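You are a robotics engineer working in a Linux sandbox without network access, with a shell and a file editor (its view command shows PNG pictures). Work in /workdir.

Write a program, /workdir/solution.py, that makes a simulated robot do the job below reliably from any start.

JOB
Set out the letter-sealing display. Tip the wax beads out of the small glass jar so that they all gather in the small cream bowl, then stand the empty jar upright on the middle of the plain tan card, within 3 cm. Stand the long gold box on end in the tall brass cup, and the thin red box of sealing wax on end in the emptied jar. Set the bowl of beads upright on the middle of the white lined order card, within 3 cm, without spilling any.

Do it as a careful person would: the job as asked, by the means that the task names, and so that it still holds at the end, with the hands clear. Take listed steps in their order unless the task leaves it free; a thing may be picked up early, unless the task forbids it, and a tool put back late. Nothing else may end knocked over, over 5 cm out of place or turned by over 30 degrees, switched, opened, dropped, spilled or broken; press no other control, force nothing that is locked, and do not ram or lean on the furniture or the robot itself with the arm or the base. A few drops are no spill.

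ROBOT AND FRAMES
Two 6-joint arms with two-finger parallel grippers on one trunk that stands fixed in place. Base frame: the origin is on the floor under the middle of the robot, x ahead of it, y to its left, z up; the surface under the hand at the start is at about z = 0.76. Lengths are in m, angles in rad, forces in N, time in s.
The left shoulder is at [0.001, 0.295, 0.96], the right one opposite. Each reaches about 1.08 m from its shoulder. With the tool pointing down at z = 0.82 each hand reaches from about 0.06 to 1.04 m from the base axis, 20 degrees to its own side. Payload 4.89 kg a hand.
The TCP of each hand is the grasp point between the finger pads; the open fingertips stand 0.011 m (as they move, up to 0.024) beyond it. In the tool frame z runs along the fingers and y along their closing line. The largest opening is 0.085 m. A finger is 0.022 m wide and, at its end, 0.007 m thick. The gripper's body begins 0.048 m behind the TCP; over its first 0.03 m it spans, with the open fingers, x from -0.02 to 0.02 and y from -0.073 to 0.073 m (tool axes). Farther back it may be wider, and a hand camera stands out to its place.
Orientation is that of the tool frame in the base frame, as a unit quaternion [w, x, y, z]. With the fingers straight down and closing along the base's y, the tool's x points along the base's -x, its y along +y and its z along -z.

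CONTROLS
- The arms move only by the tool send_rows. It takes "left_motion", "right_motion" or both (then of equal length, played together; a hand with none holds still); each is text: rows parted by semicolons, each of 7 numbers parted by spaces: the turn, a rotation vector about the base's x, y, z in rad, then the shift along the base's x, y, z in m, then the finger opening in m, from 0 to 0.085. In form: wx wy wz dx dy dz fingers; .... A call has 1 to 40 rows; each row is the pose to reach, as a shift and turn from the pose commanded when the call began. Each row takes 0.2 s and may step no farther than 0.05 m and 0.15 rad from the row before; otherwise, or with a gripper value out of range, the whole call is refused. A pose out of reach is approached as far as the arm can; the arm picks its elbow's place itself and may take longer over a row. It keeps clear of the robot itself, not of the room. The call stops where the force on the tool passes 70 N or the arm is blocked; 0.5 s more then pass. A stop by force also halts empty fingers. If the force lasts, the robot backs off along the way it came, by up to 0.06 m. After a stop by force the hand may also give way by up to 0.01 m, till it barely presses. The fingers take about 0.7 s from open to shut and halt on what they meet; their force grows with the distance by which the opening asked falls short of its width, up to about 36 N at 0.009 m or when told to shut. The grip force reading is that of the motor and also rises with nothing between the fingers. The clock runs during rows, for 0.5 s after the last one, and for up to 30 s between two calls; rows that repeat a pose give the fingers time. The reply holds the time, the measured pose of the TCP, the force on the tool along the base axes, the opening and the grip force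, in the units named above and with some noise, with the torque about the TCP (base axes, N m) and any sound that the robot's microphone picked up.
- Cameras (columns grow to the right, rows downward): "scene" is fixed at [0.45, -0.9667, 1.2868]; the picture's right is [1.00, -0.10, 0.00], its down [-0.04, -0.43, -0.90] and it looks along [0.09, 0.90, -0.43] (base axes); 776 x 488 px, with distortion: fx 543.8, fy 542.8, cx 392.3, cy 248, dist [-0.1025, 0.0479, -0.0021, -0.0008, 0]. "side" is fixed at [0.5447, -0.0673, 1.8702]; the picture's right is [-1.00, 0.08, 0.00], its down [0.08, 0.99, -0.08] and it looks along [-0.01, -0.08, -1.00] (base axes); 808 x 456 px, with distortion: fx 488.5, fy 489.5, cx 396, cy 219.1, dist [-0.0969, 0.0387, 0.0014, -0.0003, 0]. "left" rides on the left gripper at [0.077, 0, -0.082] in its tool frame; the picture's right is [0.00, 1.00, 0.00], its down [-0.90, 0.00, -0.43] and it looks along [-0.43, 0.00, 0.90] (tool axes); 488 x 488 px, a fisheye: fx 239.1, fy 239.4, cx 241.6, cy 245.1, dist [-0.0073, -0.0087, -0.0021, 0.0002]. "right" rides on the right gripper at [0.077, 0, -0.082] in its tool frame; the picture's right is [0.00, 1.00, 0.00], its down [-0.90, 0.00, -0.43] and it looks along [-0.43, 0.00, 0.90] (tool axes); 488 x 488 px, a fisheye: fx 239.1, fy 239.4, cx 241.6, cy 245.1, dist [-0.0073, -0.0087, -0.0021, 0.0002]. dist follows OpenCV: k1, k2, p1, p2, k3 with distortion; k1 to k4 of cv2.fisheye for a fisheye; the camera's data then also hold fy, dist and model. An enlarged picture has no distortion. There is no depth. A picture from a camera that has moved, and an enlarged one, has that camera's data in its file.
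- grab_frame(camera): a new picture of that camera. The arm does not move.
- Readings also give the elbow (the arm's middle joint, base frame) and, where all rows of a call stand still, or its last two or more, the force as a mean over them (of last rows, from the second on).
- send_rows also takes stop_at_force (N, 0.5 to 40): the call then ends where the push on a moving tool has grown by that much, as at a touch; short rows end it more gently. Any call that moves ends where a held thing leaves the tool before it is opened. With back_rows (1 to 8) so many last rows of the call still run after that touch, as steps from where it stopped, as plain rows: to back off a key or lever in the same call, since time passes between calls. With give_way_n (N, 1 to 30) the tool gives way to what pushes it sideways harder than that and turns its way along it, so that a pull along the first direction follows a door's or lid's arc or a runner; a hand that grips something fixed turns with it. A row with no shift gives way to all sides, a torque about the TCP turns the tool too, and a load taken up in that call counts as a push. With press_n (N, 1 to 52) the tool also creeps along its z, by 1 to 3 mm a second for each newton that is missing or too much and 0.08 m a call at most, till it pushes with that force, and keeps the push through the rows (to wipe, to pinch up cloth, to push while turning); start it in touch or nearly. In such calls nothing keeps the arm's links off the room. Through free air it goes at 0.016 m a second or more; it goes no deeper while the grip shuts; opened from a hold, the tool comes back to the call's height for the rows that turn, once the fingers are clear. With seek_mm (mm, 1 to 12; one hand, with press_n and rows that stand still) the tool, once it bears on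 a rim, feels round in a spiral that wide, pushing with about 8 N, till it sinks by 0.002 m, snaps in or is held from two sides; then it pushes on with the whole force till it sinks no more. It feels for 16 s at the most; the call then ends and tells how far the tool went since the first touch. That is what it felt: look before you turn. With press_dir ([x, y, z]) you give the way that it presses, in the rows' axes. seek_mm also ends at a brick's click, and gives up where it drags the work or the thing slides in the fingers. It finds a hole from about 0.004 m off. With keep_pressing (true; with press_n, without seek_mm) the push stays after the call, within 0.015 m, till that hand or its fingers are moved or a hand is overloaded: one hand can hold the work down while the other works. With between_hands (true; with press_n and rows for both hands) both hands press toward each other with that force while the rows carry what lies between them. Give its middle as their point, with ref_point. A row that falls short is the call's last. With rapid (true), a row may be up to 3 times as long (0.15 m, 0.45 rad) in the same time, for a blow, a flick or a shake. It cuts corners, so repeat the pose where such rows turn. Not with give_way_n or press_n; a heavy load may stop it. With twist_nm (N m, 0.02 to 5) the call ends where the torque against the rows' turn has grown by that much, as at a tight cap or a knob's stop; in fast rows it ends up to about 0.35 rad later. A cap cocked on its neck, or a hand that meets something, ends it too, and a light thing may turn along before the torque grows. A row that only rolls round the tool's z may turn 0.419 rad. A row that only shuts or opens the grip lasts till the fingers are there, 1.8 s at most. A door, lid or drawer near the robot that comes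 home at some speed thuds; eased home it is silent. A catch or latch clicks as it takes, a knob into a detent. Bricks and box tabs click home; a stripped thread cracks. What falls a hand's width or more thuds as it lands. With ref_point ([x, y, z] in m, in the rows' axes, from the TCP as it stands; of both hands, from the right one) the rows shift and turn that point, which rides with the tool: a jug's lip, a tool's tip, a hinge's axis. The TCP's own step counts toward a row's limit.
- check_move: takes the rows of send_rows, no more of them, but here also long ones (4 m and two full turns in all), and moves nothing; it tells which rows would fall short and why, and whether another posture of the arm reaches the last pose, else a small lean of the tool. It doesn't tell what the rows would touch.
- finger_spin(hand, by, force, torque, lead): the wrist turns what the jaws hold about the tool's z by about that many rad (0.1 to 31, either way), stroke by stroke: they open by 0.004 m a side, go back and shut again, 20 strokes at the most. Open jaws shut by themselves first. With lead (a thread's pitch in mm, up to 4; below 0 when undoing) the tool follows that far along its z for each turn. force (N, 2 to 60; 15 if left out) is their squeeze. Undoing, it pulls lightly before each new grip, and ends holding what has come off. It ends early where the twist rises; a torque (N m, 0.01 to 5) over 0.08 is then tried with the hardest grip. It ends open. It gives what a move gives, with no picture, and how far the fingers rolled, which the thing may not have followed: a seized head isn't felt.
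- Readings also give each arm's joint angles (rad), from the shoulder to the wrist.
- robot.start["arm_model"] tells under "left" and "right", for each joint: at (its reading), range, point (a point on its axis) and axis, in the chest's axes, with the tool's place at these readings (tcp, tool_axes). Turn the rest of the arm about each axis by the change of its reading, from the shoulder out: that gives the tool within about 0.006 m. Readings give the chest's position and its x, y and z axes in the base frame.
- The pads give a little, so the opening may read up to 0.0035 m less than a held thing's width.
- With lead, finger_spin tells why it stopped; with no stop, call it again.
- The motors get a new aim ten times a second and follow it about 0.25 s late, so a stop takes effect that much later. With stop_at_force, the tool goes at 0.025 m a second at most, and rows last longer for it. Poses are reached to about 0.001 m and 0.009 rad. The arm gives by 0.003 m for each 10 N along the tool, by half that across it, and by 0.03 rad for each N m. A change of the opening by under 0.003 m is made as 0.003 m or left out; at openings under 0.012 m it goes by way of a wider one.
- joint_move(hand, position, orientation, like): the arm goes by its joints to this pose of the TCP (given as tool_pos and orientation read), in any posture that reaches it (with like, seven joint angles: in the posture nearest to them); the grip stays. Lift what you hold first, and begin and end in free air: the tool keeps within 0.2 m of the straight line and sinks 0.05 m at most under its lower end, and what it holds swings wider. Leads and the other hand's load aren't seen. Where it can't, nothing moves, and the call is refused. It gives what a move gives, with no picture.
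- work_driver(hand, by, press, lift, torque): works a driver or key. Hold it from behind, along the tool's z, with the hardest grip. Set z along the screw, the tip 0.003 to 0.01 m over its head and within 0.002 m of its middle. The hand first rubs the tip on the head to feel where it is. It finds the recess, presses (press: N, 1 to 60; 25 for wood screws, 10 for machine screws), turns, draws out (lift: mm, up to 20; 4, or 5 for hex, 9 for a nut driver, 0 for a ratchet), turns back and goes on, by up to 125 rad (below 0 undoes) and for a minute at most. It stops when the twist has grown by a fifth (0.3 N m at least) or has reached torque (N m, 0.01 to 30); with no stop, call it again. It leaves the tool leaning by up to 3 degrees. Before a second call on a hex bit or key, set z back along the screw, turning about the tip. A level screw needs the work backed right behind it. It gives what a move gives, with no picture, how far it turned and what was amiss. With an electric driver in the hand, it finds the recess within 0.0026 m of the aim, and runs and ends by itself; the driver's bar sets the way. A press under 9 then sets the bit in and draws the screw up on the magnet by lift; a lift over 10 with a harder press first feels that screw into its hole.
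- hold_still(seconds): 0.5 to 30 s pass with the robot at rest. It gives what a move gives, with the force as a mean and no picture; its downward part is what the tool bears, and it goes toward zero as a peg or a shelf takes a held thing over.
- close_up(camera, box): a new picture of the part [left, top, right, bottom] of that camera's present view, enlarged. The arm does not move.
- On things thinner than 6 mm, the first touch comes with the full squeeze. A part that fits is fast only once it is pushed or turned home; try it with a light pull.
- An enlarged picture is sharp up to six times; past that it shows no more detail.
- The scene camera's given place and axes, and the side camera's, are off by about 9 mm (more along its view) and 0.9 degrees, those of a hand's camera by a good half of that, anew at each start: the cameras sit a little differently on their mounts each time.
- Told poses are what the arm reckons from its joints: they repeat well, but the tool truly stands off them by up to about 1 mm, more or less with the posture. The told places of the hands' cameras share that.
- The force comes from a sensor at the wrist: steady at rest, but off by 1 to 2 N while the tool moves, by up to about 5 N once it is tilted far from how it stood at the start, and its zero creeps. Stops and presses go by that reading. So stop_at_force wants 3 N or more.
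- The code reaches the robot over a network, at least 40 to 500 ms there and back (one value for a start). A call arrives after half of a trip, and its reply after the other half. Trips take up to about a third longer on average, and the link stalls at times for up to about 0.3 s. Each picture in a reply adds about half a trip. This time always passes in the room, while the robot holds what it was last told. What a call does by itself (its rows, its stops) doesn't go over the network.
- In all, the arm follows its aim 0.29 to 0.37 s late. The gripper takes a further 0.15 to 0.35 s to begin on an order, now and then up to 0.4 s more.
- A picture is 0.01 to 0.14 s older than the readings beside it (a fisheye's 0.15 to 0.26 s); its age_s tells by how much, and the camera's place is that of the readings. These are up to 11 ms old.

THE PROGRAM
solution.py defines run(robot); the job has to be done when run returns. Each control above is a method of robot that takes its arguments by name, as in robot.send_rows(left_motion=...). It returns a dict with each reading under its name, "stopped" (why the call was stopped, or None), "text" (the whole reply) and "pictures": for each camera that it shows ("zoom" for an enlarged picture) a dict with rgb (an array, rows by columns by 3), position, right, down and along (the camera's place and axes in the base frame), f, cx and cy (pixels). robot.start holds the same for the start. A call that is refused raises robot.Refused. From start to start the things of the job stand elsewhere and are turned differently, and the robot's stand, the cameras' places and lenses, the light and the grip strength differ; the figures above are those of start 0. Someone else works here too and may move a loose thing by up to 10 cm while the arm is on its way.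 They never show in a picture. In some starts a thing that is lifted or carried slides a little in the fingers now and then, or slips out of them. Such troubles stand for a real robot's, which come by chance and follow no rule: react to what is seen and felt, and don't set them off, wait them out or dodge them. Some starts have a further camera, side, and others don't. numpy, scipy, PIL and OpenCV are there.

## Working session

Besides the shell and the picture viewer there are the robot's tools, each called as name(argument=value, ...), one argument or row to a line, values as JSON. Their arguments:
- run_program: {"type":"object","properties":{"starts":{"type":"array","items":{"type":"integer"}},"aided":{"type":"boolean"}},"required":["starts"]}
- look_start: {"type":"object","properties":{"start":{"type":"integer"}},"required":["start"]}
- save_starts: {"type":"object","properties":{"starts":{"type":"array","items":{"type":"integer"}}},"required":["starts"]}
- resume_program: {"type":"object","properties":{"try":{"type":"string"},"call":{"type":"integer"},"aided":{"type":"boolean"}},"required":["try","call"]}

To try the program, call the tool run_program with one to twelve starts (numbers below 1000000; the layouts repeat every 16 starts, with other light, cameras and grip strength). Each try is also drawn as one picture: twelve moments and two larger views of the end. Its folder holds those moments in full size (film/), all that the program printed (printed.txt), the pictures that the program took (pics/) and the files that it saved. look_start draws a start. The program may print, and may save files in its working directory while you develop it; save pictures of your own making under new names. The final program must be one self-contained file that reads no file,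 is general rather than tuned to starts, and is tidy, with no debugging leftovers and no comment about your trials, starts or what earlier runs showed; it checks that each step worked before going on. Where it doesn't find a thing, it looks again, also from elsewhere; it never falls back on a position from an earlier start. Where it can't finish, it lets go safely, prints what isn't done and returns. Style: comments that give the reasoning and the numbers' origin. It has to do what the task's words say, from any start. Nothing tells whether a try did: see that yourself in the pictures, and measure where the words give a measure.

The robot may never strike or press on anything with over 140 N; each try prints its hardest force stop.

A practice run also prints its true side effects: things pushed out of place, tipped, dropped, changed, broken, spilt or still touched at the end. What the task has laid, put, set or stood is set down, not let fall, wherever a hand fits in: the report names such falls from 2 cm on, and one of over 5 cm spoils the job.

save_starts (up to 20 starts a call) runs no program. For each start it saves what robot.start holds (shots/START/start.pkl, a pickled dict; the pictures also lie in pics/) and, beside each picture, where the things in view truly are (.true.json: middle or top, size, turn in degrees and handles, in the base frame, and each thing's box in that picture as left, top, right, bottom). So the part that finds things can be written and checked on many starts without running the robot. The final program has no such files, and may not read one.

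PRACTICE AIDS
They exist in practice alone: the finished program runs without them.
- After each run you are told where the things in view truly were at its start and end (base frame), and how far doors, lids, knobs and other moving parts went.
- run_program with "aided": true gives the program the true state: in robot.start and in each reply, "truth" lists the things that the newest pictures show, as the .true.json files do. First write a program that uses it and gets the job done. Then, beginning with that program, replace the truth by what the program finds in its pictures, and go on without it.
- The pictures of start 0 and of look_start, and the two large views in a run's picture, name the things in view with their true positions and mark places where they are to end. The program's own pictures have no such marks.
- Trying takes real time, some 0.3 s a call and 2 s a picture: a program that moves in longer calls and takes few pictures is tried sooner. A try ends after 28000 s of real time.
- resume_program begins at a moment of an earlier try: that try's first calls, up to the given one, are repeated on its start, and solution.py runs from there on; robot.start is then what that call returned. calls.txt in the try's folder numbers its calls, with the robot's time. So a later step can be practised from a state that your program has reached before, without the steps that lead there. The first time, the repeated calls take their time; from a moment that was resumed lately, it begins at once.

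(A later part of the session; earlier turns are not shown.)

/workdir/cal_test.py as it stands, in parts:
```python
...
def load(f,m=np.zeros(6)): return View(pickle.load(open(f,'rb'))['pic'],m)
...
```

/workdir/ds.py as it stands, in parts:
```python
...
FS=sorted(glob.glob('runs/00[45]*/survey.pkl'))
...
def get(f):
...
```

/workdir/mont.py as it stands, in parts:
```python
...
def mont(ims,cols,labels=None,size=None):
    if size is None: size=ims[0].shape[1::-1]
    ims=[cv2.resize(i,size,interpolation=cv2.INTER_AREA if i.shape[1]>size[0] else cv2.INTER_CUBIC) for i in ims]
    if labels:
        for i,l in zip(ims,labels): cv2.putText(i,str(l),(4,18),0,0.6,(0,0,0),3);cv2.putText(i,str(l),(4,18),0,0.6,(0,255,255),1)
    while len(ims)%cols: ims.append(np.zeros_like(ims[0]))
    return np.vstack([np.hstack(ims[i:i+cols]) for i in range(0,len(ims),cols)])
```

```bash
cd /workdir && cat dev/p2_view.py dev/p3_find.py
```

```text
# ---------------------------------------------------------------- the hand's shape

def tip_reach(opening):
    """How far the fingertips stand beyond the TCP: they swing on a 57.5 mm link (11 to 24 mm)."""
    return np.sqrt(0.0575 ** 2 - (opening / 2 - 0.0055) ** 2) - 0.033


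def hand_balls(opening, pads=True):
    """The gripper as balls (x, y, z, radius) in the tool frame, from its stated sizes and pictures."""
    tip, half = tip_reach(opening), opening / 2
    side = [(0, half + 0.008, tip - 0.041, 0.013), (0, half + 0.019, tip - 0.053, 0.015),
            (0, half / 2 + 0.038, -0.052, 0.016), (0, half / 2 + 0.012, -0.05, 0.018), (0, 0.048, -0.08, 0.021)]
    if pads:
        side += [(x, half + 0.0035, tip - s, 0.0065) for x in (-0.006, 0, 0.006) for s in (0.005, 0.013, 0.021, 0.029)]
    middle = [(0, 0, -0.082, 0.03), (0, 0, -0.118, 0.04), (0, 0, -0.155, 0.04), (0, 0, -0.195, 0.045),
              (-0.04, 0, -0.103, 0.024), (0.08, 0, -0.102, 0.022)]
    return np.array(side + [(x, -y, z, r) for x, y, z, r in side] + middle)


def placed(balls, p, R):
    return np.column_stack([balls[:, :3] @ R.T + p, balls[:, 3]])


NO_BALLS = np.zeros((0, 4))


# ---------------------------------------------------------------- pictures

def camera_pose(picture):
    u, _, vt = np.linalg.svd(np.column_stack([picture["right"], picture["down"], picture["along"]]))
    return np.array(picture["position"], float), u @ vt


class View:
    """One picture of a hand's camera: a fisheye picture, or an enlarged one free of distortion."""

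    def __init__(self, picture, camera_in_tool, mount, opening, held=NO_BALLS):
        self.rgb = picture["rgb"].astype(np.float32)
        self.told = camera_pose(picture)
        self.tool_axes = self.told[1] @ camera_in_tool[1].T
        self.tool_at = self.told[0] - self.tool_axes @ camera_in_tool[0]
        self.focal = np.array([picture["f"], picture.get("fy", picture["f"])])
        self.middle = np.array([picture["cx"], picture["cy"]])
        self.bend = np.array(picture["dist"]) if picture.get("model") == "fisheye" else None
        self.hiding = np.vstack([hand_balls(opening)[:-1], held])
        self.set_mount(mount)
        self.mask()

    def set_mount(self, mount):
        """Correct the told pose by a turn and a shift in the camera's own axes."""
        self.R = self.told[1] @ turn(mount[:3])
        self.eye = self.told[0] + self.told[1] @ mount[3:]

    def mask(self):
        """Mark the pixels that show the room: not the lens's rim, the gripper or what it holds."""
        rows, columns = self.rgb.shape[:2]
        grid = np.dstack(np.meshgrid(np.arange(0.5, columns, 2), np.arange(0.5, rows, 2)))
        balls = placed(self.hiding, self.tool_at - self.eye, self.tool_axes)
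        edge = np.sqrt(np.maximum(norm(balls[:, :3], axis=1) ** 2 - (balls[:, 3] + 0.002) ** 2, 0))
        free = np.all(self.own_ray(grid) @ (balls[:, :3] @ self.R).T < edge, axis=-1)
        if self.bend is not None:
            free &= norm(grid - [columns / 2, rows / 2], axis=-1) < 0.485 * columns
        self.free = cv2.resize(free.astype(np.float32), (columns, rows), interpolation=cv2.INTER_NEAREST)

    def stretch(self, angle):
        a2, k = angle * angle, self.bend
        return 1 + a2 * (k[0] + a2 * (k[1] + a2 * (k[2] + a2 * k[3])))

    def pixel(self, points):
        q = (points - self.eye) @ self.R
        if self.bend is None:
            return q[..., :2] / np.maximum(q[..., 2:], 1e-4) * self.focal + self.middle
        out = np.hypot(q[..., 0], q[..., 1]) + 1e-12
        angle = np.minimum(np.arctan2(out, q[..., 2]), 1.5)
        return q[..., :2] * (angle * self.stretch(angle) / out)[..., None] * self.focal + self.middle

    def own_ray(self, pixels):
        m = (np.asarray(pixels, float) - self.middle) / self.focal
        out = np.hypot(m[..., 0], m[..., 1]) + 1e-12
        angle = np.arctan(out)
        if self.bend is not None:
            for _ in range(6):
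                angle = out / self.stretch(angle)
        return np.concatenate([m * (np.sin(angle) / out)[..., None], np.cos(angle)[..., None]], -1)

    def at_pixels(self, pixels, blur=0.0):
        """Colours at a 2-d array of pixel places, and whether each shows the room."""
        image = cv2.GaussianBlur(self.rgb, (0, 0), blur) if blur > 0.3 else self.rgb
        u, v = (np.ascontiguousarray(pixels[..., k], np.float32) for k in (0, 1))
        return cv2.remap(image, u, v, cv2.INTER_LINEAR), cv2.remap(self.free, u, v, cv2.INTER_LINEAR) > 0.99

    def colours(self, points):
        return self.at_pixels(self.pixel(points))

    def plan(self, grid, z):
        """The picture redrawn from straight above, true to scale for whatever lies at height z."""
        coarse = np.dstack([grid.coarse, np.full(grid.coarse.shape[:2], z)])
        pixels = cv2.resize(self.pixel(coarse).astype(np.float32), grid.shape[::-1])
        rgb, free = self.at_pixels(pixels, 0.4 * grid.cell * self.focal[0] / max(self.eye[2] - z, 0.08))
        free[:3], free[-3:], free[:, :3], free[:, -3:] = False, False, False, False
        return rgb, free


class Grid:
    """Square cells on the table; rows run along x, columns along y."""

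    def __init__(self, low, high, cell):
        self.cell = cell
        blocks = np.ceil((np.array(high) - low) / (4 * cell)).astype(int)
        self.shape = tuple(4 * blocks)
        lay = lambda n, size: np.dstack(np.meshgrid(*[low[k] + (np.arange(n[k]) + 0.5) * size for k in (0, 1)],
                                                    indexing="ij"))
        self.xy, self.coarse = lay(self.shape, cell), lay(blocks, 4 * cell)

    def distance(self, place):
        return np.hypot(self.xy[..., 0] - place[0], self.xy[..., 1] - place[1]).astype(np.float32)


def calibrate(views):
    """Find how a hand's camera really sits: rays to the same mark in two pictures have to meet."""
    sift, marks, pairs = cv2.SIFT_create(contrastThreshold=0.015), [], []
    for view in views:
        room = cv2.erode(view.free, np.ones((21, 21))).astype(np.uint8)
        keys, looks = sift.detectAndCompute(view.rgb.mean(2).astype(np.uint8), room)
        if len(keys) < 10:
            raise Trouble("a hand's camera shows nothing to go by")
        # OpenCV's SIFT reports places a quarter pixel too far right and down.
        marks.append((view.own_ray(np.array([k.pt for k in keys]) - 0.25), np.sqrt(looks / looks.sum(1)[:, None])))
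    for i, j in combinations(range(len(views)), 2):
        alike = marks[i][1] @ marks[j][1].T
        best = alike.argmax(1)
        gaps = 1 + np.partition(-alike, 1, axis=1)[:, :2]
        good = (alike.argmax(0)[best] == np.arange(len(best))) & (gaps[:, 0] < 0.72 * gaps[:, 1])
        pairs += [(i, j, *marks[i][0][k], *marks[j][0][best[k]]) for k in np.nonzero(good)[0]]
    pairs = np.array(pairs)
    first, second = pairs[:, :2].T.astype(int)

    def misses(mount):
        for view in views:
            view.set_mount(mount)
        axes, eyes = np.array([v.R for v in views]), np.array([v.eye for v in views])
        a = np.einsum("nij,nj->ni", axes[first], pairs[:, 2:5])
        b = np.einsum("nij,nj->ni", axes[second], pairs[:, 5:8])
        base, n = eyes[second] - eyes[first], np.cross(a, b)
        size = norm(n, axis=1) + 1e-9
        along_a, along_b = ((np.cross(base, ray) * n).sum(1) / size ** 2 for ray in (b, a))
        return (base * n).sum(1) / size / np.hypot(along_a, along_b), eyes[first, 2] + along_a * a[:, 2]

    # A match is good to about half a pixel (0.002 rad); mounts are off by up to about 0.02 rad and 0.02 m.
    mount = np.zeros(6)
    for limit in (0.06, 0.015, 0.006, 0.004):
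        miss, height = misses(mount)
        kept = (abs(miss) < limit) & (abs(height - TABLE - 0.1) < 0.15)
        if kept.sum() < 100:
            raise Trouble("too few marks to calibrate a hand's camera")
        mount = least_squares(lambda m: np.concatenate([misses(m)[0][kept] / 0.002, m / 0.03]), mount,
                              loss="soft_l1", f_scale=limit / 0.008, x_scale=0.01).x
    for view in views:
        view.set_mount(mount)
        view.mask()
    return mount


def relief(views):
    """Points on whatever stands on the table: the height at which all views of a cell agree."""
    grid = Grid((0.16, -0.56), (1.12, 0.56), 0.0025)
    mean = lambda image: cv2.blur(image, (5, 5))
    near = [grid.distance(view.eye) < 0.33 for view in views]
    best, height, sharp = (np.zeros(grid.shape, np.float32) for _ in range(3))
    for z in np.arange(TABLE, TABLE + 0.18, 0.005):
        total, squares, count = (np.zeros(grid.shape, np.float32) for _ in range(3))
        for view, close in zip(views, near):
            rgb, free = view.plan(grid, z)
            seen = close & (cv2.erode(free.astype(np.uint8), np.ones((7, 7))) > 0)
            grey = np.sqrt(0.5 * (rgb[..., 0] + rgb[..., 1]))
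            detail = grey - mean(grey)
            detail *= seen / np.sqrt(np.abs(mean(detail * detail)) + 0.15 ** 2)
            total, squares, count = total + detail, squares + detail * detail, count + seen
        # Mean correlation over all pairs of views; few views agree by chance, so they count for less.
        agree = (total * total - squares) / (count * (count - 1) + 4)
        score = mean(agree)
        better = score > best
        best[better], height[better], sharp[better] = score[better], z, agree[better]
    sure = (best > 0.36) & (sharp > 0.25)
    # Single cells are chance matches: keep those that have neighbours at much the same height.
    shifts = [(a, b) for a in range(-2, 3) for b in range(-2, 3)]
    company = sum(np.roll(sure, s, (0, 1)) & (abs(np.roll(height, s, (0, 1)) - height) < 0.008) for s in shifts)
    sure &= (company >= 5) & (height > TABLE + 0.008)
    return np.column_stack([grid.xy[sure], height[sure]])


# ---------------------------------------------------------------- finding things

class Kind:
    """What a thing looks like from above: the outline of its top, that top's height and its colour.

    size is (radius,) for a rim or (length, width) for a flat top. A thin rim shows as a bright line,
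    any other outline as a step down to the dark table. tint holds the least red level and the ranges
    of green/red and of blue/green, wide enough for the cameras' casts.
    """

    def __init__(self, name, size, height, tint, thin=False, inked=False):
        self.name, self.size, self.height, self.tint, self.thin, self.inked = name, size, height, tint, thin, inked
        self.round = len(size) == 1
        if self.round:
            self.normals = np.array([level(a) for a in np.linspace(0, 2 * np.pi, 96, endpoint=False)])
            self.outline = size[0] * self.normals
            self.sides = np.arange(96) // 24
        else:
            rows = []
            for side in range(4):
                out, along = level(side * np.pi / 2), level((side + 1) * np.pi / 2)
                half = size[1 - side % 2] / 2 - 0.002
                rows += [(*(out * size[side % 2] / 2 + along * s), *out, side)
                         for s in np.linspace(-half, half, int(8 + 2 * half / 0.005))]
            self.outline, self.normals, self.sides = np.split(np.array(rows), [3, 6], axis=1)
            self.sides = self.sides.ravel()
        # A vessel's colour is read near its rim, clear of what it may hold.
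        shares = (0.78, 0.84, 0.9) if self.round else (0.15, 0.3, 0.45, 0.6, 0.72)
        self.inside = np.array([self.outline * share for share in shares])

    def tinted(self, rgb):
        """0 to 1: how well each colour suits this thing."""
        least, green, blue = self.tint
        r, g, b = (rgb[..., k] + 1 for k in range(3))
        within = lambda x, span: np.clip(1 - np.maximum(span[0] - x, x - span[1]) / 0.07, 0, 1)
        return np.clip((r - 0.7 * least) / (0.3 * least), 0, 1) * within(g / r, green) * within(b / g, blue)


GOLD, RED = (110, (0.67, 0.88), (0.42, 0.63)), (70, (0.2, 0.5), (0.55, 1.05))
JAR = Kind("glass jar", (0.0305,), 0.085, (1, (0.0, 1.1), (0.6, 1.15)), thin=True)
BOWL = Kind("cream bowl", (0.0555,), 0.049, (120, (0.76, 1.02), (0.68, 0.98)))
CUP = Kind("brass cup", (0.0426,), 0.099, (25, (0.42, 0.68), (0.0, 0.42)), thin=True)
TAN_CARD = Kind("tan card", (0.127, 0.076), 0.001, (150, (0.74, 1.0), (0.64, 0.87)))
ORDER_CARD = Kind("order card", (0.148, 0.105), 0.001, (170, (0.88, 1.1), (0.9, 1.08)), inked=True)
# A box may lie on either of its long faces.
GOLD_BOX = [Kind("gold box", (0.1, 0.038), 0.031, GOLD), Kind("gold box", (0.1, 0.031), 0.038, GOLD)]
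RED_BOX = [Kind("red box", (0.108, 0.014), 0.046, RED), Kind("red box", (0.108, 0.046), 0.014, RED)]


class Thing:
    """A kind at a pose: `top` is the middle of its outline, `axes` are its length, width and up."""

    def __init__(self, kind, top, axes=np.eye(3), score=0.0):
        self.kind, self.top, self.axes, self.score = kind, np.array(top, float), axes, score

    def world(self, points):
        return points @ self.axes.T + self.top

    def moved(self, shift, spin=np.zeros(3)):
        return Thing(self.kind, self.top + shift, turn(spin) @ self.axes, self.score)

    def carried(self, p, R):
        """From the tool frame to the base frame, with the tool at (p, R)."""
        return Thing(self.kind, R @ self.top + p, R @ self.axes, self.score)

    def in_hand(self, p, R):
        return self.carried(-R.T @ p, R.T)

    def apart(self, other):
        """The most that a point of the outline lies off the other one's, whichever way round."""
        gaps = norm(self.world(self.kind.outline)[:, None] - other.world(other.kind.outline), axis=-1)
        ends = abs(self.axes[:, 0] @ other.axes[:, 1]) * self.kind.size[0] / 2
        coarse = gaps.min(1).max() - 0.003
        return max(norm(self.top - other.top), coarse, 0 if self.kind.round else ends)

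    def skin(self):
        """Points on its outside, about a centimetre apart."""
        depths = np.linspace(0, self.kind.height, int(self.kind.height / 0.01) + 2)
        return self.world(np.vstack([self.kind.outline[::2] - d * UP for d in depths]))


def brightness(rgb):
    """Red and green tell all these things from the table; the root evens out bright and dim light."""
    return np.sqrt(0.6 * rgb[..., 0] + 0.4 * rgb[..., 1] + 4)


def edge_fields(kind, grey):
    """Unit-size edge directions, and the weights with which an outline of given normals reads them."""
    grey = cv2.GaussianBlur(grey, (0, 0), 0.8)
    slope = lambda image, axis: np.gradient(image, axis=axis)
    gx, gy = slope(grey, 0), slope(grey, 1)
    if kind.thin:
        fields = -np.dstack([slope(gx, 0), np.sqrt(2, dtype=np.float32) * slope(gx, 1), slope(gy, 1)])
        return fields / np.sqrt((fields ** 2).sum(2, keepdims=True) + 0.1 ** 2)
    fields = -np.dstack([gx, gy])
    return fields / np.sqrt((fields ** 2).sum(2, keepdims=True) + 0.3 ** 2)


def candidates(kind, views, grid, count):
    """The places where a kind's outline and colour best match the views, all redrawn at its height."""
    z = TABLE + kind.height
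    total, weight = 0, 0
    for view in views:
        rgb, free = view.plan(grid, z)
        # A view counts less the more it looks from the side, where a thing's flanks blur its outline.
        share = cv2.erode(free.astype(np.float32), np.ones((5, 5))) / (
            1 + (grid.distance(view.eye) / (0.7 * float(view.eye[2] - z))) ** 4)
        total = total + np.dstack([edge_fields(kind, brightness(rgb)), kind.tinted(rgb)]) * share[..., None]
        weight = weight + share
    layers = cv2.split((total / (weight + 0.03)[..., None]).astype(np.float32))
    reach = int(norm(kind.outline, axis=1).max() / grid.cell) + 2

    def summed(layer, points, values):
        kernel = np.zeros((2 * reach + 1,) * 2, np.float32)
        np.add.at(kernel, tuple(np.rint(points[:, :2] / grid.cell).astype(int).T + reach), values / len(points))
        return cv2.filter2D(layer, -1, kernel, borderType=cv2.BORDER_CONSTANT)

    best, yaws = np.full(grid.shape, -9.0), np.zeros(grid.shape)
    for yaw in [0.0] if kind.round else rad(np.arange(0, 180, 4)):
        R = turn(yaw * UP)
        nx, ny = (kind.normals @ R.T).T[:2]
        reads = [nx * nx, np.sqrt(2) * nx * ny, ny * ny] if kind.thin else [nx, ny]
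        score = sum(summed(layer, kind.outline @ R.T, read) for layer, read in zip(layers, reads))
        score += 0.4 * summed(layers[-1], kind.inside.reshape(-1, 3) @ R.T, 1.0)
        yaws[score > best], best = yaw, np.maximum(score, best)
    found = []
    for _ in range(count):
        cell = np.unravel_index(best.argmax(), grid.shape)
        found.append(Thing(kind, [*grid.xy[cell], z], turn(yaws[cell] * UP)))
        best[grid.distance(grid.xy[cell]) < 0.015] = -9
    return found


def edges(thing, view, reach):
    """Search across the outline for its edge: its pixels and normals, and where it is in view and clear."""
    kind, step = thing.kind, 0.00025
    points, normals = thing.world(kind.outline), kind.normals @ thing.axes.T
    width = max(norm(thing.top - view.eye) / view.focal[0], 0.0005)
    gap = int(round((max(1.5 * width, 0.002 if kind is CUP else 0.003) if kind.thin else 1.3 * width) / step))
    count = int(reach / step)
    offsets = np.arange(-count - gap, count + gap + 1) * step
    rgb, free = view.colours(points[:, None] + offsets[:, None] * normals[:, None])
    grey = cv2.GaussianBlur(brightness(rgb), (0, 0), sigmaX=0.5 * width / step, sigmaY=0.5)
    inner, here, outer = grey[:, :-2 * gap], grey[:, gap:-gap], grey[:, 2 * gap:]
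    answer = here - 0.5 * (inner + outer) - 0.25 * abs(inner - outer) if kind.thin else inner - outer
    offsets = offsets[gap:-gap]
    pick = (answer * (1 - 0.4 * (offsets / reach) ** 2)).argmax(1)
    peak = answer[np.arange(len(points)), pick]
    # The middle of the peak, to less than a step.
    near = np.clip(answer - 0.7 * peak[:, None], 1e-9, None) * (abs(offsets - offsets[pick, None]) < 0.0015)
    spots = points + ((near @ offsets) / near.sum(1))[:, None] * normals
    pixels = view.pixel(spots)
    tangent = view.pixel(spots + 0.001 * np.cross(thing.axes[:, 2], normals)) - pixels
    across = tangent[:, ::-1] * [1, -1] / norm(tangent, axis=1, keepdims=True)
    seen = free.all(1)
    return pixels, across, seen, seen & (peak > (0.15 if kind.thin else 0.6))


ON_TABLE = np.eye(6)[[0, 1, 5]]
SURE = 0.6


def fit(thing, view, freedoms=ON_TABLE, reaches=(0.005, 0.0025, 0.002)):
    """Pull the outline onto the edges in a view and score it from 0 to 1.

    Each freedom is a shift and a turn. The score is the share of the outline that lies on an edge,
    with extra weight on its worst quarter, lowered where the colours in and around it are wrong.
    """
    kind = thing.kind
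    metres = norm(thing.top - view.eye) / view.focal[0]
    stiff = np.where(norm(freedoms[:, 3:], axis=1) > 0, 2.0, 30.0)
    for reach in reaches:
        pixels, across, seen, sharp = edges(thing, view, reach)
        if sharp.sum() < 12:
            return Thing(kind, thing.top, thing.axes)

        def misses(x):
            points = thing.moved(*np.split(x @ freedoms, 2)).world(kind.outline)
            return ((view.pixel(points) - pixels) * across).sum(1) * metres

        x = least_squares(lambda x: np.concatenate([misses(x)[sharp] / 0.0005, x * stiff]), np.zeros(len(freedoms)),
                          loss="cauchy", f_scale=reach / 0.002, x_scale=1 / stiff).x
        # Bright things bloom by about a pixel; the bowl is hand-made and a millimetre out of round.
        hit = sharp & (abs(misses(x)) < 0.0008 + 0.6 * metres + (0.001 if kind is BOWL else 0))
        thing = thing.moved(*np.split(x @ freedoms, 2))
    quarters = [kind.sides == k for k in range(4) if seen[kind.sides == k].sum() >= 4]
    shares = [hit[quarter].sum() / seen[quarter].sum() for quarter in quarters]
    inside, free = view.colours(thing.world(kind.inside))
    if len(shares) < 3 or free.sum() < 20:
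        return Thing(kind, thing.top, thing.axes)
    thing.score = (0.6 * np.mean(shares) + 0.4 * min(shares)) * (0.7 + 0.1 * (len(shares) - 1))
    thing.score *= min(1.0, 0.4 + seen.mean()) * (0.2 + 0.8 * min(1.0, kind.tinted(inside)[free].mean() / 0.6))
    if not kind.thin:
        # Where the same colour goes on beyond the outline, this is part of something larger.
        beyond = view.colours(thing.world(kind.outline + 0.005 * kind.normals)[None])[0][0]
        alike = norm(beyond / np.median(inside[free], axis=0).clip(20) - 1, axis=1) < 0.35
        thing.score *= 1 - 0.8 * max(0.0, (alike & seen).sum() / seen.sum() - 0.1)
    thing.score *= inked(thing, view) if kind.inked else 1.0
    return thing


def inked(thing, view):
    """1 for a card with rules and writing on it, 0.3 for a blank one."""
    half = np.array(thing.kind.size) / 2 - 0.008
    x, y = np.meshgrid(*[np.arange(-h, h, 0.001) for h in half])
    rgb, free = view.colours(thing.world(np.dstack([x, y, 0 * x])))
    grey = cv2.GaussianBlur(rgb.mean(2), (0, 0), 1.0)
    paper = cv2.morphologyEx(grey, cv2.MORPH_CLOSE, np.ones((11, 11)))
    marks = (grey < 0.95 * paper) & (cv2.erode(free.astype(np.uint8), np.ones((15, 15))) > 0)
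    return 0.3 + 0.7 * min(1.0, marks.mean() / 0.01)


def find(kinds, views, near=None, within=0.15):
    """The best match for a thing, on the whole table or near a place; None if there is none."""
    grid = Grid((0.12, -0.62), (1.16, 0.56), 0.002) if near is None else \
        Grid(near[:2] - within - 0.08, near[:2] + within + 0.08, 0.002)
    found = []
    for kind in kinds if isinstance(kinds, list) else [kinds]:
        for thing in candidates(kind, views, grid, 4):
            if near is None or norm(thing.top[:2] - near[:2]) < within:
                showing = [v for v in views if v.colours(thing.world(kind.outline)[None])[1].mean() > 0.4]
                showing.sort(key=lambda v: norm(v.eye[:2] - thing.top[:2]))
                found += [fit(thing, view) for view in showing[:3]]
    found.sort(key=lambda thing: -thing.score)
    #DBG
    find.all = found
    #END
    return found[0] if found and found[0].score > SURE else None
```

```bash
cd /workdir && cat dev/e3.py; cat ds.py dev/ds.py 2>/dev/null; cat t2.py dev/t2.py 2>/dev/null; cat t3.py dev/t3.py mont.py dev/mont.py truth.py dev/truth.py 2>/dev/null; ls runs
```

```text
import pickle
CAM=np.array([.077,0,-.082])
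SURVEY=[((.36,-.25,1.14),0,0,False),((.42,-.04,1.12),20,0,False),((.60,-.20,1.12),0,8,False),((.60,-.06,1.12),-70,20,True),((.84,-.08,1.10),-10,32,True),
        ((.86,-.22,1.10),45,32,True),((.76,-.14,1.12),70,25,True),((.52,-.16,1.12),110,25,True)]
def run(robot):
    arms={s:Arm(robot,s) for s in('left','right')}
    park=lambda a:(np.array([.36,-.52,1.15])*a.mirror,leaning(0,0,False))
    arms['left'].swing(*park(arms['left']))
    out={'left':[],'right':[],'truth':{}}
    for side in('right','left'):
        a=arms[side]; m=a.mirror[1]
        for i,(c,h,l,up) in enumerate(SURVEY):
            R=leaning(rad(h)*m,rad(l),up); p=np.array(c)*a.mirror-R@CAM
            st=a.swing(p,R,speed=.22,spin=.7)
            if st: print(side,i,st)
            r=robot.grab_frame(camera=side); out[side].append(r['pictures'][side])
            for t in r.get('truth',[]): out['truth'][t['name']]=t
        a.swing(*park(a),speed=.22,spin=.7)
    out['start']={k:v for k,v in robot.start.items()}
    pickle.dump(out,open('survey.pkl','wb'))
import pickle,glob,os,time,sys
for f in ['p0_head','p2_view','p3_find']: exec(open(f'dev/{f}.py').read())
from mont import mont
np.set_printoptions(precision=4,suppress=True,linewidth=170)
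FS=sorted(glob.glob('runs/00[45]*/survey.pkl'))
def cam_in_tool(st,side):
    c,R=camera_pose(st['pictures'][side]); T=Rotation.from_quat(np.roll(st[side+'_orientation'],-1)).as_matrix()
    return T.T@(c-st[side+'_tool_pos']),T.T@R
def get(f):
    d=pickle.load(open(f,'rb')); vs=[]; c=f.replace('survey.pkl','mounts.pkl')
    ms=pickle.load(open(c,'rb')) if os.path.exists(c) else {}
    for side in('right','left'):
        v=[View(p,cam_in_tool(d['start'],side),ms.get(side,np.zeros(6)),OPEN) for p in d[side]]
        if side not in ms: ms[side]=calibrate(v); print(f,side,ms[side],cam_in_tool(d['start'],side)[0])
        vs+=v
    pickle.dump(ms,open(c,'wb'))
    return vs,d['truth']
from ds import *
K=[('wax bead jar',JAR),('small bowl',BOWL),('brass cup',CUP),('kraft card',TAN_CARD),('order card',ORDER_CARD),('gold sticker box',GOLD_BOX),('sealing wax box',RED_BOX)]
for f in FS:
    vs,T=get(f); s=f.split('/')[1][9:].ljust(3); t0=time.time()
    for n,k in K:
        find(k,vs); c=np.array(T[n].get('centre',T[n].get('top')))
        good=[t for t in find.all if norm(t.top[:2]-c[:2])<.01]; bad=[t for t in find.all if norm(t.top[:2]-c[:2])>=.01]
        alt=[t for t in good if t.kind is not good[0].kind]
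        s+=' |'+n[:2]+(' %.2f %4.1f %4.1f'%(good[0].score,*((good[0].top-c)[:2]*1000)) if good else ' MISS')+' /%.2f'%(bad[0].score if bad else 0)+(' a%.1f'%alt[0].score if alt else '')
    print(s,'%.0fs'%(time.time()-t0),flush=True)
from ds import *
def draw(t,v,half=.09):
    g=Grid(t.top[:2]-half,t.top[:2]+half,half/150); rgb,fr=v.plan(g,t.top[2]); im=np.ascontiguousarray((rgb*(.5+.5*fr[...,None]))[::-1,::-1,::-1].astype(np.uint8))
    for p in t.world(t.kind.outline):
        q=(t.top[:2]+half-p[:2])/g.cell; cv2.circle(im,(int(q[1]),int(q[0])),1,(0,255,0),-1)
    return im
if __name__=='__main__':
  ims=[];lab=[]
  for i,k,idx in[(12,BOWL,1),(4,GOLD_BOX,1),(4,JAR,0),(4,TAN_CARD,0),(10,RED_BOX,0),(10,RED_BOX,1),(9,GOLD_BOX,0),(1,ORDER_CARD,1)]:
    vs,T=get(FS[i]); find(k,vs); t=find.all[idx]
    sh=[v for v in vs if v.colours(t.world(t.kind.outline)[None])[1].mean()>.4]; sh.sort(key=lambda v:norm(v.eye[:2]-t.top[:2]))
    for v in sh[:3]: ims.append(draw(t,v)); lab.append('%s %.2f'%(t.kind.name,t.score))
  cv2.imwrite('v/a.png',mont(ims,6,lab,(280,280)))
import cv2,numpy as np,sys
def mont(ims,cols,labels=None,size=None):
    if size is None: size=ims[0].shape[1::-1]
    ims=[cv2.resize(i,size,interpolation=cv2.INTER_AREA if i.shape[1]>size[0] else cv2.INTER_CUBIC) for i in ims]
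    if labels:
        for i,l in zip(ims,labels): cv2.putText(i,str(l),(4,18),0,0.6,(0,0,0),3);cv2.putText(i,str(l),(4,18),0,0.6,(0,255,255),1)
    while len(ims)%cols: ims.append(np.zeros_like(ims[0]))
    return np.vstack([np.hstack(ims[i:i+cols]) for i in range(0,len(ims),cols)])
import json,glob,pickle
def truth(s):
    out={}
    for f in sorted(glob.glob(f'shots/{s}/pics/*.true.json')):
        for t in json.load(open(f))['things']:
            if t['name']=='sticker pack': out.setdefault('sticker pack',t)
            else: out[t['name']]=t
    return out
if __name__=='__main__':
  for n in ['wax bead jar','small bowl','kraft card','order card','gold sticker box','sealing wax box','brass cup','ink pad','backing card','sticker pack']:
    print(n)
    for s in range(16):
        t=truth(s).get(n)
        if t: print('  ',s,t.get('centre',t.get('top')),t['size'],t['yaw'],t.get('tilt'),t.get('foot_top_z'))
        else: print('  ',s,None)
  names=set()
  for s in range(16):
    names|=set(truth(s))
    d=pickle.load(open(f'shots/{s}/start.pkl','rb'))
    print(s,d['left_tool_pos'],d['right_tool_pos'],d['chest position'],list(d['pictures']),d['pictures']['scene']['position'],d['pictures']['scene']['along'], d['pictures']['scene']['rgb'].shape)
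  print(names)
002_start0
003_start1
004_start0
004_start2
004_start3
005_start10
005_start11
005_start13
005_start14
005_start15
005_start17
005_start4
005_start5
005_start6
005_start7
005_start9
```

View /workdir/start0/pics/000_scene.png

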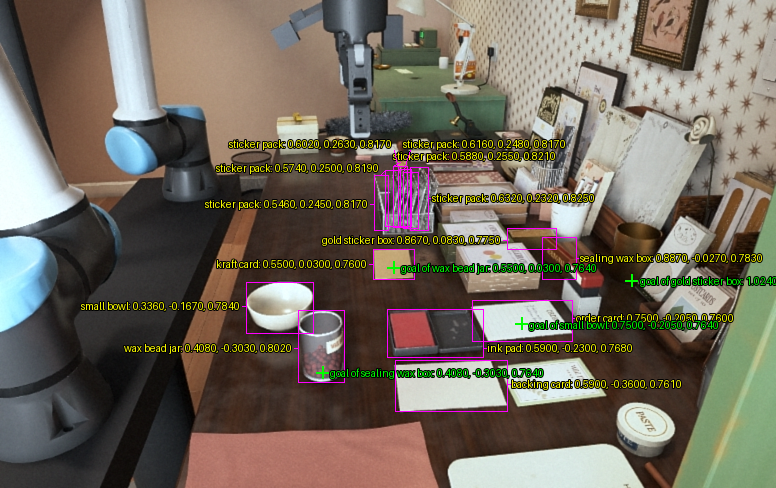

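View /workdir/start0/pics/000_side.png

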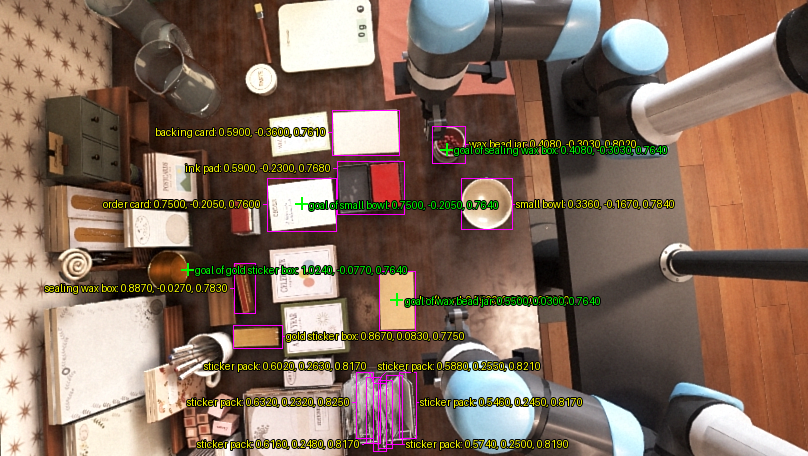

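```bash
cd /workdir && python truth.py | head -150; ls v runs/004_start0 runs/004_start0/pics
```

```text
wax bead jar
   0 [0.408, -0.303, 0.802] [0.064, 0.064, 0.085] 60.0 0 [0.76, 0.845]
   1 [0.372, -0.21, 0.802] [0.064, 0.064, 0.085] 49.0 0 [0.76, 0.845]
   2 [0.375, -0.347, 0.802] [0.064, 0.064, 0.085] -123.0 0 [0.76, 0.845]
   3 [0.398, -0.371, 0.802] [0.064, 0.064, 0.085] -176.0 0 [0.76, 0.845]
   4 [0.332, -0.214, 0.802] [0.064, 0.064, 0.085] -44.0 0 [0.76, 0.845]
   5 [0.357, -0.213, 0.802] [0.064, 0.064, 0.085] -75.0 0 [0.76, 0.845]
   6 [0.382, -0.141, 0.802] [0.064, 0.064, 0.085] -137.0 0 [0.76, 0.845]
   7 [0.284, -0.266, 0.802] [0.064, 0.064, 0.085] -153.0 0 [0.76, 0.845]
   8 [0.342, -0.199, 0.802] [0.064, 0.064, 0.085] 172.0 0 [0.76, 0.845]
   9 [0.392, -0.202, 0.802] [0.064, 0.064, 0.085] -23.0 0 [0.76, 0.845]
   10 [0.308, -0.352, 0.802] [0.064, 0.064, 0.085] -57.0 0 [0.76, 0.845]
   11 [0.387, -0.345, 0.802] [0.064, 0.064, 0.085] 152.0 0 [0.76, 0.845]
   12 [0.277, -0.183, 0.802] [0.064, 0.064, 0.085] 46.0 0 [0.76, 0.845]
   13 [0.266, -0.093, 0.802] [0.064, 0.064, 0.085] 160.0 0 [0.76, 0.845]
   14 [0.468, -0.075, 0.802] [0.064, 0.064, 0.085] 6.0 0 [0.76, 0.845]
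   15 [0.402, -0.22, 0.802] [0.064, 0.064, 0.085] 37.0 0 [0.76, 0.845]
small bowl
   0 [0.336, -0.167, 0.784] [0.112, 0.109, 0.049] 78.0 0 [0.76, 0.809]
   1 [0.371, 0.079, 0.784] [0.112, 0.109, 0.049] 124.0 0 [0.76, 0.809]
   2 [0.337, -0.056, 0.784] [0.112, 0.109, 0.049] -24.0 0 [0.76, 0.809]
   3 [0.376, -0.196, 0.784] [0.112, 0.109, 0.049] -156.0 0 [0.76, 0.809]
   4 [0.315, -0.095, 0.784] [0.112, 0.109, 0.049] 96.0 0 [0.76, 0.809]
   5 [0.346, 0.091, 0.784] [0.112, 0.109, 0.049] -26.0 0 [0.76, 0.809]
   6 [0.321, 0.156, 0.784] [0.112, 0.109, 0.049] 63.0 0 [0.76, 0.809]
   7 [0.363, 0.016, 0.784] [0.112, 0.109, 0.049] -97.0 0 [0.76, 0.809]
   8 [0.321, 0.051, 0.784] [0.112, 0.109, 0.049] 69.0 0 [0.76, 0.809]
   9 [0.421, -0.02, 0.784] [0.112, 0.109, 0.049] -84.0 0 [0.76, 0.809]
   10 [0.456, -0.149, 0.784] [0.112, 0.109, 0.049] -84.0 0 [0.76, 0.809]
   11 [0.344, -0.031, 0.784] [0.112, 0.109, 0.049] 66.0 0 [0.76, 0.809]
   12 [0.291, -0.044, 0.784] [0.112, 0.109, 0.049] 16.0 0 [0.76, 0.809]
   13 [0.38, -0.084, 0.784] [0.112, 0.109, 0.049] -2.0 0 [0.76, 0.809]
   14 [0.341, -0.002, 0.784] [0.112, 0.109, 0.049] -25.0 0 [0.76, 0.809]
   15 [0.294, 0.041, 0.784] [0.112, 0.109, 0.049] -77.0 0 [0.76, 0.809]
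kraft card
   0 [0.55, 0.03, 0.76] [0.127, 0.076, 0.001] -93.0 0 [0.76, 0.761]
   1 [0.5, 0.08, 0.76] [0.127, 0.076, 0.001] -93.0 0 [0.76, 0.761]
   2 [0.5, 0.03, 0.76] [0.127, 0.076, 0.001] -93.0 0 [0.76, 0.761]
   3 [0.55, -0.02, 0.76] [0.127, 0.076, 0.001] -93.0 0 [0.76, 0.761]
   4 [0.5, 0.08, 0.76] [0.127, 0.076, 0.001] -93.0 0 [0.76, 0.761]
   5 [0.5, 0.18, 0.76] [0.127, 0.076, 0.001] -93.0 0 [0.76, 0.761]
   6 [0.5, 0.18, 0.76] [0.127, 0.076, 0.001] -93.0 0 [0.76, 0.761]
   7 [0.5, 0.08, 0.76] [0.127, 0.076, 0.001] -93.0 0 [0.76, 0.761]
   8 [0.5, 0.08, 0.76] [0.127, 0.076, 0.001] -93.0 0 [0.76, 0.761]
   9 [0.55, 0.08, 0.76] [0.127, 0.076, 0.001] -93.0 0 [0.76, 0.761]
   10 [0.55, -0.02, 0.76] [0.127, 0.076, 0.001] -93.0 0 [0.76, 0.761]
   11 [0.5, 0.03, 0.76] [0.127, 0.076, 0.001] -93.0 0 [0.76, 0.761]
   12 [0.5, 0.08, 0.76] [0.127, 0.076, 0.001] -93.0 0 [0.76, 0.761]
   13 [0.5, 0.08, 0.76] [0.127, 0.076, 0.001] -93.0 0 [0.76, 0.761]
   14 [0.55, 0.13, 0.76] [0.127, 0.076, 0.001] -93.0 0 [0.76, 0.761]
   15 [0.5, 0.13, 0.76] [0.127, 0.076, 0.001] -93.0 0 [0.76, 0.761]
order card
   0 [0.75, -0.205, 0.76] [0.105, 0.148, 0.001] -88.0 0 [0.76, 0.761]
   1 [0.7, -0.155, 0.76] [0.105, 0.148, 0.001] -88.0 0 [0.76, 0.761]
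   2 [0.7, -0.205, 0.76] [0.105, 0.148, 0.001] -88.0 0 [0.76, 0.761]
   3 [0.75, -0.255, 0.76] [0.105, 0.148, 0.001] -88.0 0 [0.76, 0.761]
   4 [0.7, -0.155, 0.76] [0.105, 0.148, 0.001] -88.0 0 [0.76, 0.761]
   5 [0.7, -0.055, 0.76] [0.105, 0.148, 0.001] -88.0 0 [0.76, 0.761]
   6 [0.7, -0.055, 0.76] [0.105, 0.148, 0.001] -88.0 0 [0.76, 0.761]
   7 [0.7, -0.155, 0.76] [0.105, 0.148, 0.001] -88.0 0 [0.76, 0.761]
   8 [0.7, -0.155, 0.76] [0.105, 0.148, 0.001] -88.0 0 [0.76, 0.761]
   9 [0.75, -0.155, 0.76] [0.105, 0.148, 0.001] -88.0 0 [0.76, 0.761]
   10 [0.75, -0.255, 0.76] [0.105, 0.148, 0.001] -88.0 0 [0.76, 0.761]
   11 [0.7, -0.205, 0.76] [0.105, 0.148, 0.001] -88.0 0 [0.76, 0.761]
   12 [0.7, -0.155, 0.76] [0.105, 0.148, 0.001] -88.0 0 [0.76, 0.761]
   13 [0.7, -0.155, 0.76] [0.105, 0.148, 0.001] -88.0 0 [0.76, 0.761]
   14 [0.75, -0.105, 0.76] [0.105, 0.148, 0.001] -88.0 0 [0.76, 0.761]
   15 [0.7, -0.105, 0.76] [0.105, 0.148, 0.001] -88.0 0 [0.76, 0.761]
gold sticker box
   0 [0.867, 0.083, 0.775] [0.038, 0.1, 0.031] -92.0 0 [0.76, 0.791]
   1 [0.817, 0.133, 0.775] [0.038, 0.1, 0.031] -92.0 0 [0.76, 0.791]
   2 [0.817, 0.083, 0.775] [0.038, 0.1, 0.031] -92.0 0 [0.76, 0.791]
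   3 [0.87, -0.053, 0.775] [0.038, 0.1, 0.031] 6.0 0 [0.76, 0.791]
   4 [0.817, 0.133, 0.775] [0.038, 0.1, 0.031] -92.0 0 [0.76, 0.791]
   5 [0.817, 0.233, 0.775] [0.038, 0.1, 0.031] -92.0 0 [0.76, 0.791]
   6 [0.816, 0.125, 0.775] [0.038, 0.1, 0.031] -169.0 0 [0.76, 0.791]
   7 [0.817, 0.133, 0.775] [0.038, 0.1, 0.031] -92.0 0 [0.76, 0.791]
   8 [0.817, 0.133, 0.775] [0.038, 0.1, 0.031] -92.0 0 [0.76, 0.791]
   9 [0.867, 0.133, 0.775] [0.038, 0.1, 0.031] -92.0 0 [0.76, 0.791]
   10 [0.866, -0.015, 0.775] [0.038, 0.1, 0.031] -2.0 0 [0.76, 0.791]
   11 [0.81, -0.04, 0.775] [0.038, 0.1, 0.031] 176.0 0 [0.76, 0.791]
   12 [0.817, 0.133, 0.775] [0.038, 0.1, 0.031] -92.0 0 [0.76, 0.791]
   13 [0.817, 0.133, 0.775] [0.038, 0.1, 0.031] -92.0 0 [0.76, 0.791]
   14 [0.859, 0.02, 0.775] [0.038, 0.1, 0.031] -179.0 0 [0.76, 0.791]
   15 [0.817, 0.183, 0.775] [0.038, 0.1, 0.031] -92.0 0 [0.76, 0.791]
sealing wax box
   0 [0.887, -0.027, 0.783] [0.014, 0.108, 0.046] 8.0 0 [0.76, 0.806]
   1 [0.812, 0.172, 0.783] [0.014, 0.108, 0.046] -90.0 0 [0.76, 0.806]
   2 [0.812, 0.122, 0.783] [0.014, 0.108, 0.046] -90.0 0 [0.76, 0.806]
   3 [0.862, 0.072, 0.783] [0.014, 0.108, 0.046] -90.0 0 [0.76, 0.806]
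   4 [0.812, 0.172, 0.783] [0.014, 0.108, 0.046] -90.0 0 [0.76, 0.806]
   5 [0.812, 0.272, 0.783] [0.014, 0.108, 0.046] -90.0 0 [0.76, 0.806]
   6 [0.812, 0.272, 0.783] [0.014, 0.108, 0.046] -90.0 0 [0.76, 0.806]
   7 [0.812, 0.172, 0.783] [0.014, 0.108, 0.046] -90.0 0 [0.76, 0.806]
   8 [0.812, 0.172, 0.783] [0.014, 0.108, 0.046] -90.0 0 [0.76, 0.806]
   9 [0.862, 0.172, 0.783] [0.014, 0.108, 0.046] -90.0 0 [0.76, 0.806]
   10 [0.862, 0.072, 0.783] [0.014, 0.108, 0.046] -90.0 0 [0.76, 0.806]
   11 [0.812, 0.122, 0.783] [0.014, 0.108, 0.046] -90.0 0 [0.76, 0.806]
   12 [0.812, 0.172, 0.783] [0.014, 0.108, 0.046] -90.0 0 [0.76, 0.806]
   13 [0.812, 0.172, 0.783] [0.014, 0.108, 0.046] -90.0 0 [0.76, 0.806]
   14 [0.862, 0.222, 0.783] [0.014, 0.108, 0.046] -90.0 0 [0.76, 0.806]
   15 [0.804, 0.065, 0.783] [0.014, 0.108, 0.046] -4.0 0 [0.76, 0.806]
brass cup
   0 [1.024, -0.077, 0.764] [0.06, 0.06] -90.0 None None
   1 [0.974, -0.027, 0.764] [0.06, 0.06] -90.0 None None
   2 [0.974, -0.077, 0.764] [0.06, 0.06] -90.0 None None
   3 [1.024, -0.127, 0.764] [0.06, 0.06] -90.0 None None
   4 [0.974, -0.027, 0.764] [0.06, 0.06] -90.0 None None
   5 [0.974, 0.073, 0.764] [0.06, 0.06] -90.0 None None
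   6 [0.974, 0.073, 0.764] [0.06, 0.06] -90.0 None None
   7 [0.974, -0.027, 0.764] [0.06, 0.06] -90.0 None None
   8 [0.974, -0.027, 0.764] [0.06, 0.06] -90.0 None None
   9 [1.024, -0.027, 0.764] [0.06, 0.06] -90.0 None None
   10 [1.024, -0.127, 0.764] [0.06, 0.06] -90.0 None None
   11 [0.974, -0.077, 0.764] [0.06, 0.06] -90.0 None None
   12 [0.974, -0.027, 0.764] [0.06, 0.06] -90.0 None None
   13 [0.974, -0.027, 0.764] [0.06, 0.06] -90.0 None None
   14 [0.951, -0.032, 0.764] [0.06, 0.06] 179.0 None None
   15 [0.974, 0.023, 0.764] [0.06, 0.06] -90.0 None None
ink pad
   0 [0.59, -0.23, 0.768] [0.11, 0.144, 0.016] -90.0 0 [0.76, 0.776]
   1 [0.54, -0.18, 0.768] [0.11, 0.144, 0.016] -90.0 0 [0.76, 0.776]
   2 None
   3 None
   4 None
   5 None
   6 None
   7 [0.54, -0.18, 0.768] [0.11, 0.144, 0.016] -90.0 0 [0.76, 0.776]
   8 None
   9 None
   10 None
   11 [0.54, -0.23, 0.768] [0.11, 0.144, 0.016] -90.0 0 [0.76, 0.776]
   12 None
   13 None
   14 [0.59, -0.13, 0.768] [0.11, 0.144, 0.016] -90.0 0 [0.76, 0.776]
   15 [0.54, -0.13, 0.768] [0.11, 0.144, 0.016] -90.0 0 [0.76, 0.776]
backing card
   0 [0.59, -0.36, 0.761] [0.1, 0.15, 0.002] -92.0 0 [0.76, 0.761]
   1 [0.54, -0.31, 0.761] [0.1, 0.15, 0.002] -92.0 0 [0.76, 0.761]
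   2 None
   3 None
   4 None
   5 None
   6 None
   7 [0.54, -0.31, 0.761] [0.1, 0.15, 0.002] -92.0 0 [0.76, 0.761]
   8 None
   9 None
   10 None
   11 [0.54, -0.36, 0.761] [0.1, 0.15, 0.002] -92.0 0 [0.76, 0.761]
   12 None
runs/004_start0:
calls.txt
film
film.png
mounts.pkl
pics
printed.txt
solution.py
survey.pkl

runs/004_start0/pics:
000_left.json
000_left.png
000_right.json
000_right.png
000_scene.json
000_scene.png
000_side.json
000_side.png
004_right.json
004_right.png
006_right.json
006_right.png
009_right.json
009_right.png
011_right.json
011_right.png
014_right.json
014_right.png
018_right.json
018_right.png
020_right.json
020_right.png
023_right.json
023_right.png
027_left.json
027_left.png
029_left.json
029_left.png
032_left.json
032_left.png
034_left.json
034_left.png
037_left.json
037_left.png
041_left.json
041_left.png
043_left.json
043_left.png
046_left.json
046_left.png

v:
a.png
b.png
m_left.npy
m_right.npy
scene0.png
scene1.png
side0.png
side1.png
```

```bash
cd /workdir && cat > t4.py <<'E'
from ds import *
vs,T=get(FS[0])
ims=[np.ascontiguousarray(v.rgb[...,::-1].astype(np.uint8)) for v in vs]
cv2.imwrite('v/a.png',mont(ims[:8],4,list(range(8)),(440,440)))
im=cv2.imread('runs/004_start0/pics/000_scene.png'); cv2.imwrite('v/b.png',cv2.resize(im[260:400,220:380],None,fx=6,fy=6,interpolation=cv2.INTER_CUBIC))
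E
python t4.py
```

```text
(no output)
```

View /workdir/v/a.png

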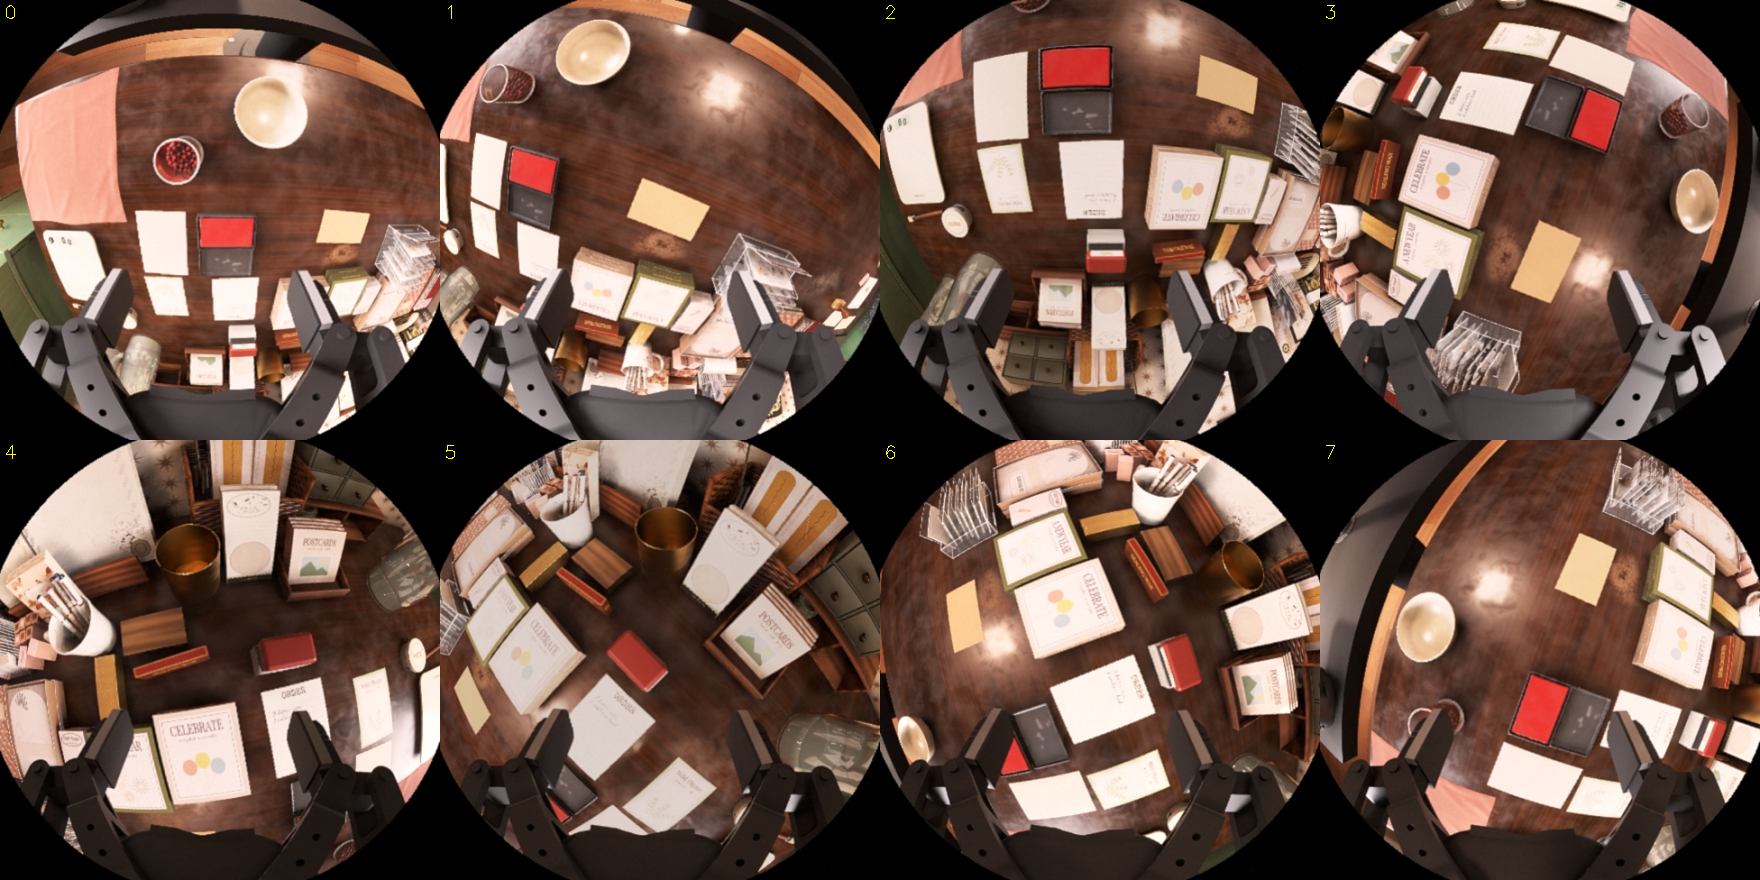

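```bash
cd /workdir && ls shots/3/pics; python - <<'E'
import cv2,json,numpy as np,pickle
from mont import mont
ims=[]
for s in (0,3,10,13,2,11):
    d=pickle.load(open(f'shots/{s}/start.pkl','rb')); im=d['pictures']['scene']['rgb'][...,::-1]
    T=[t for t in json.load(open(f'shots/{s}/pics/000_scene.true.json'))['things'] if t['name']=='small bowl'][0]
    l,t,r,b=T['box'] if 'box' in T else T['pixels']
    cx,cy=int((l+r)/2),int((t+b)/2)
    ims.append(cv2.resize(im[cy-45:cy+45,cx-55:cx+55],None,fx=5,fy=5,interpolation=cv2.INTER_CUBIC))
cv2.imwrite('v/b.png',mont(ims,3))
E
```

```text
000_left.json
000_left.png
000_left.true.json
000_right.json
000_right.png
000_right.true.json
000_scene.json
000_scene.png
000_scene.true.json
000_side.json
000_side.png
000_side.true.json
```

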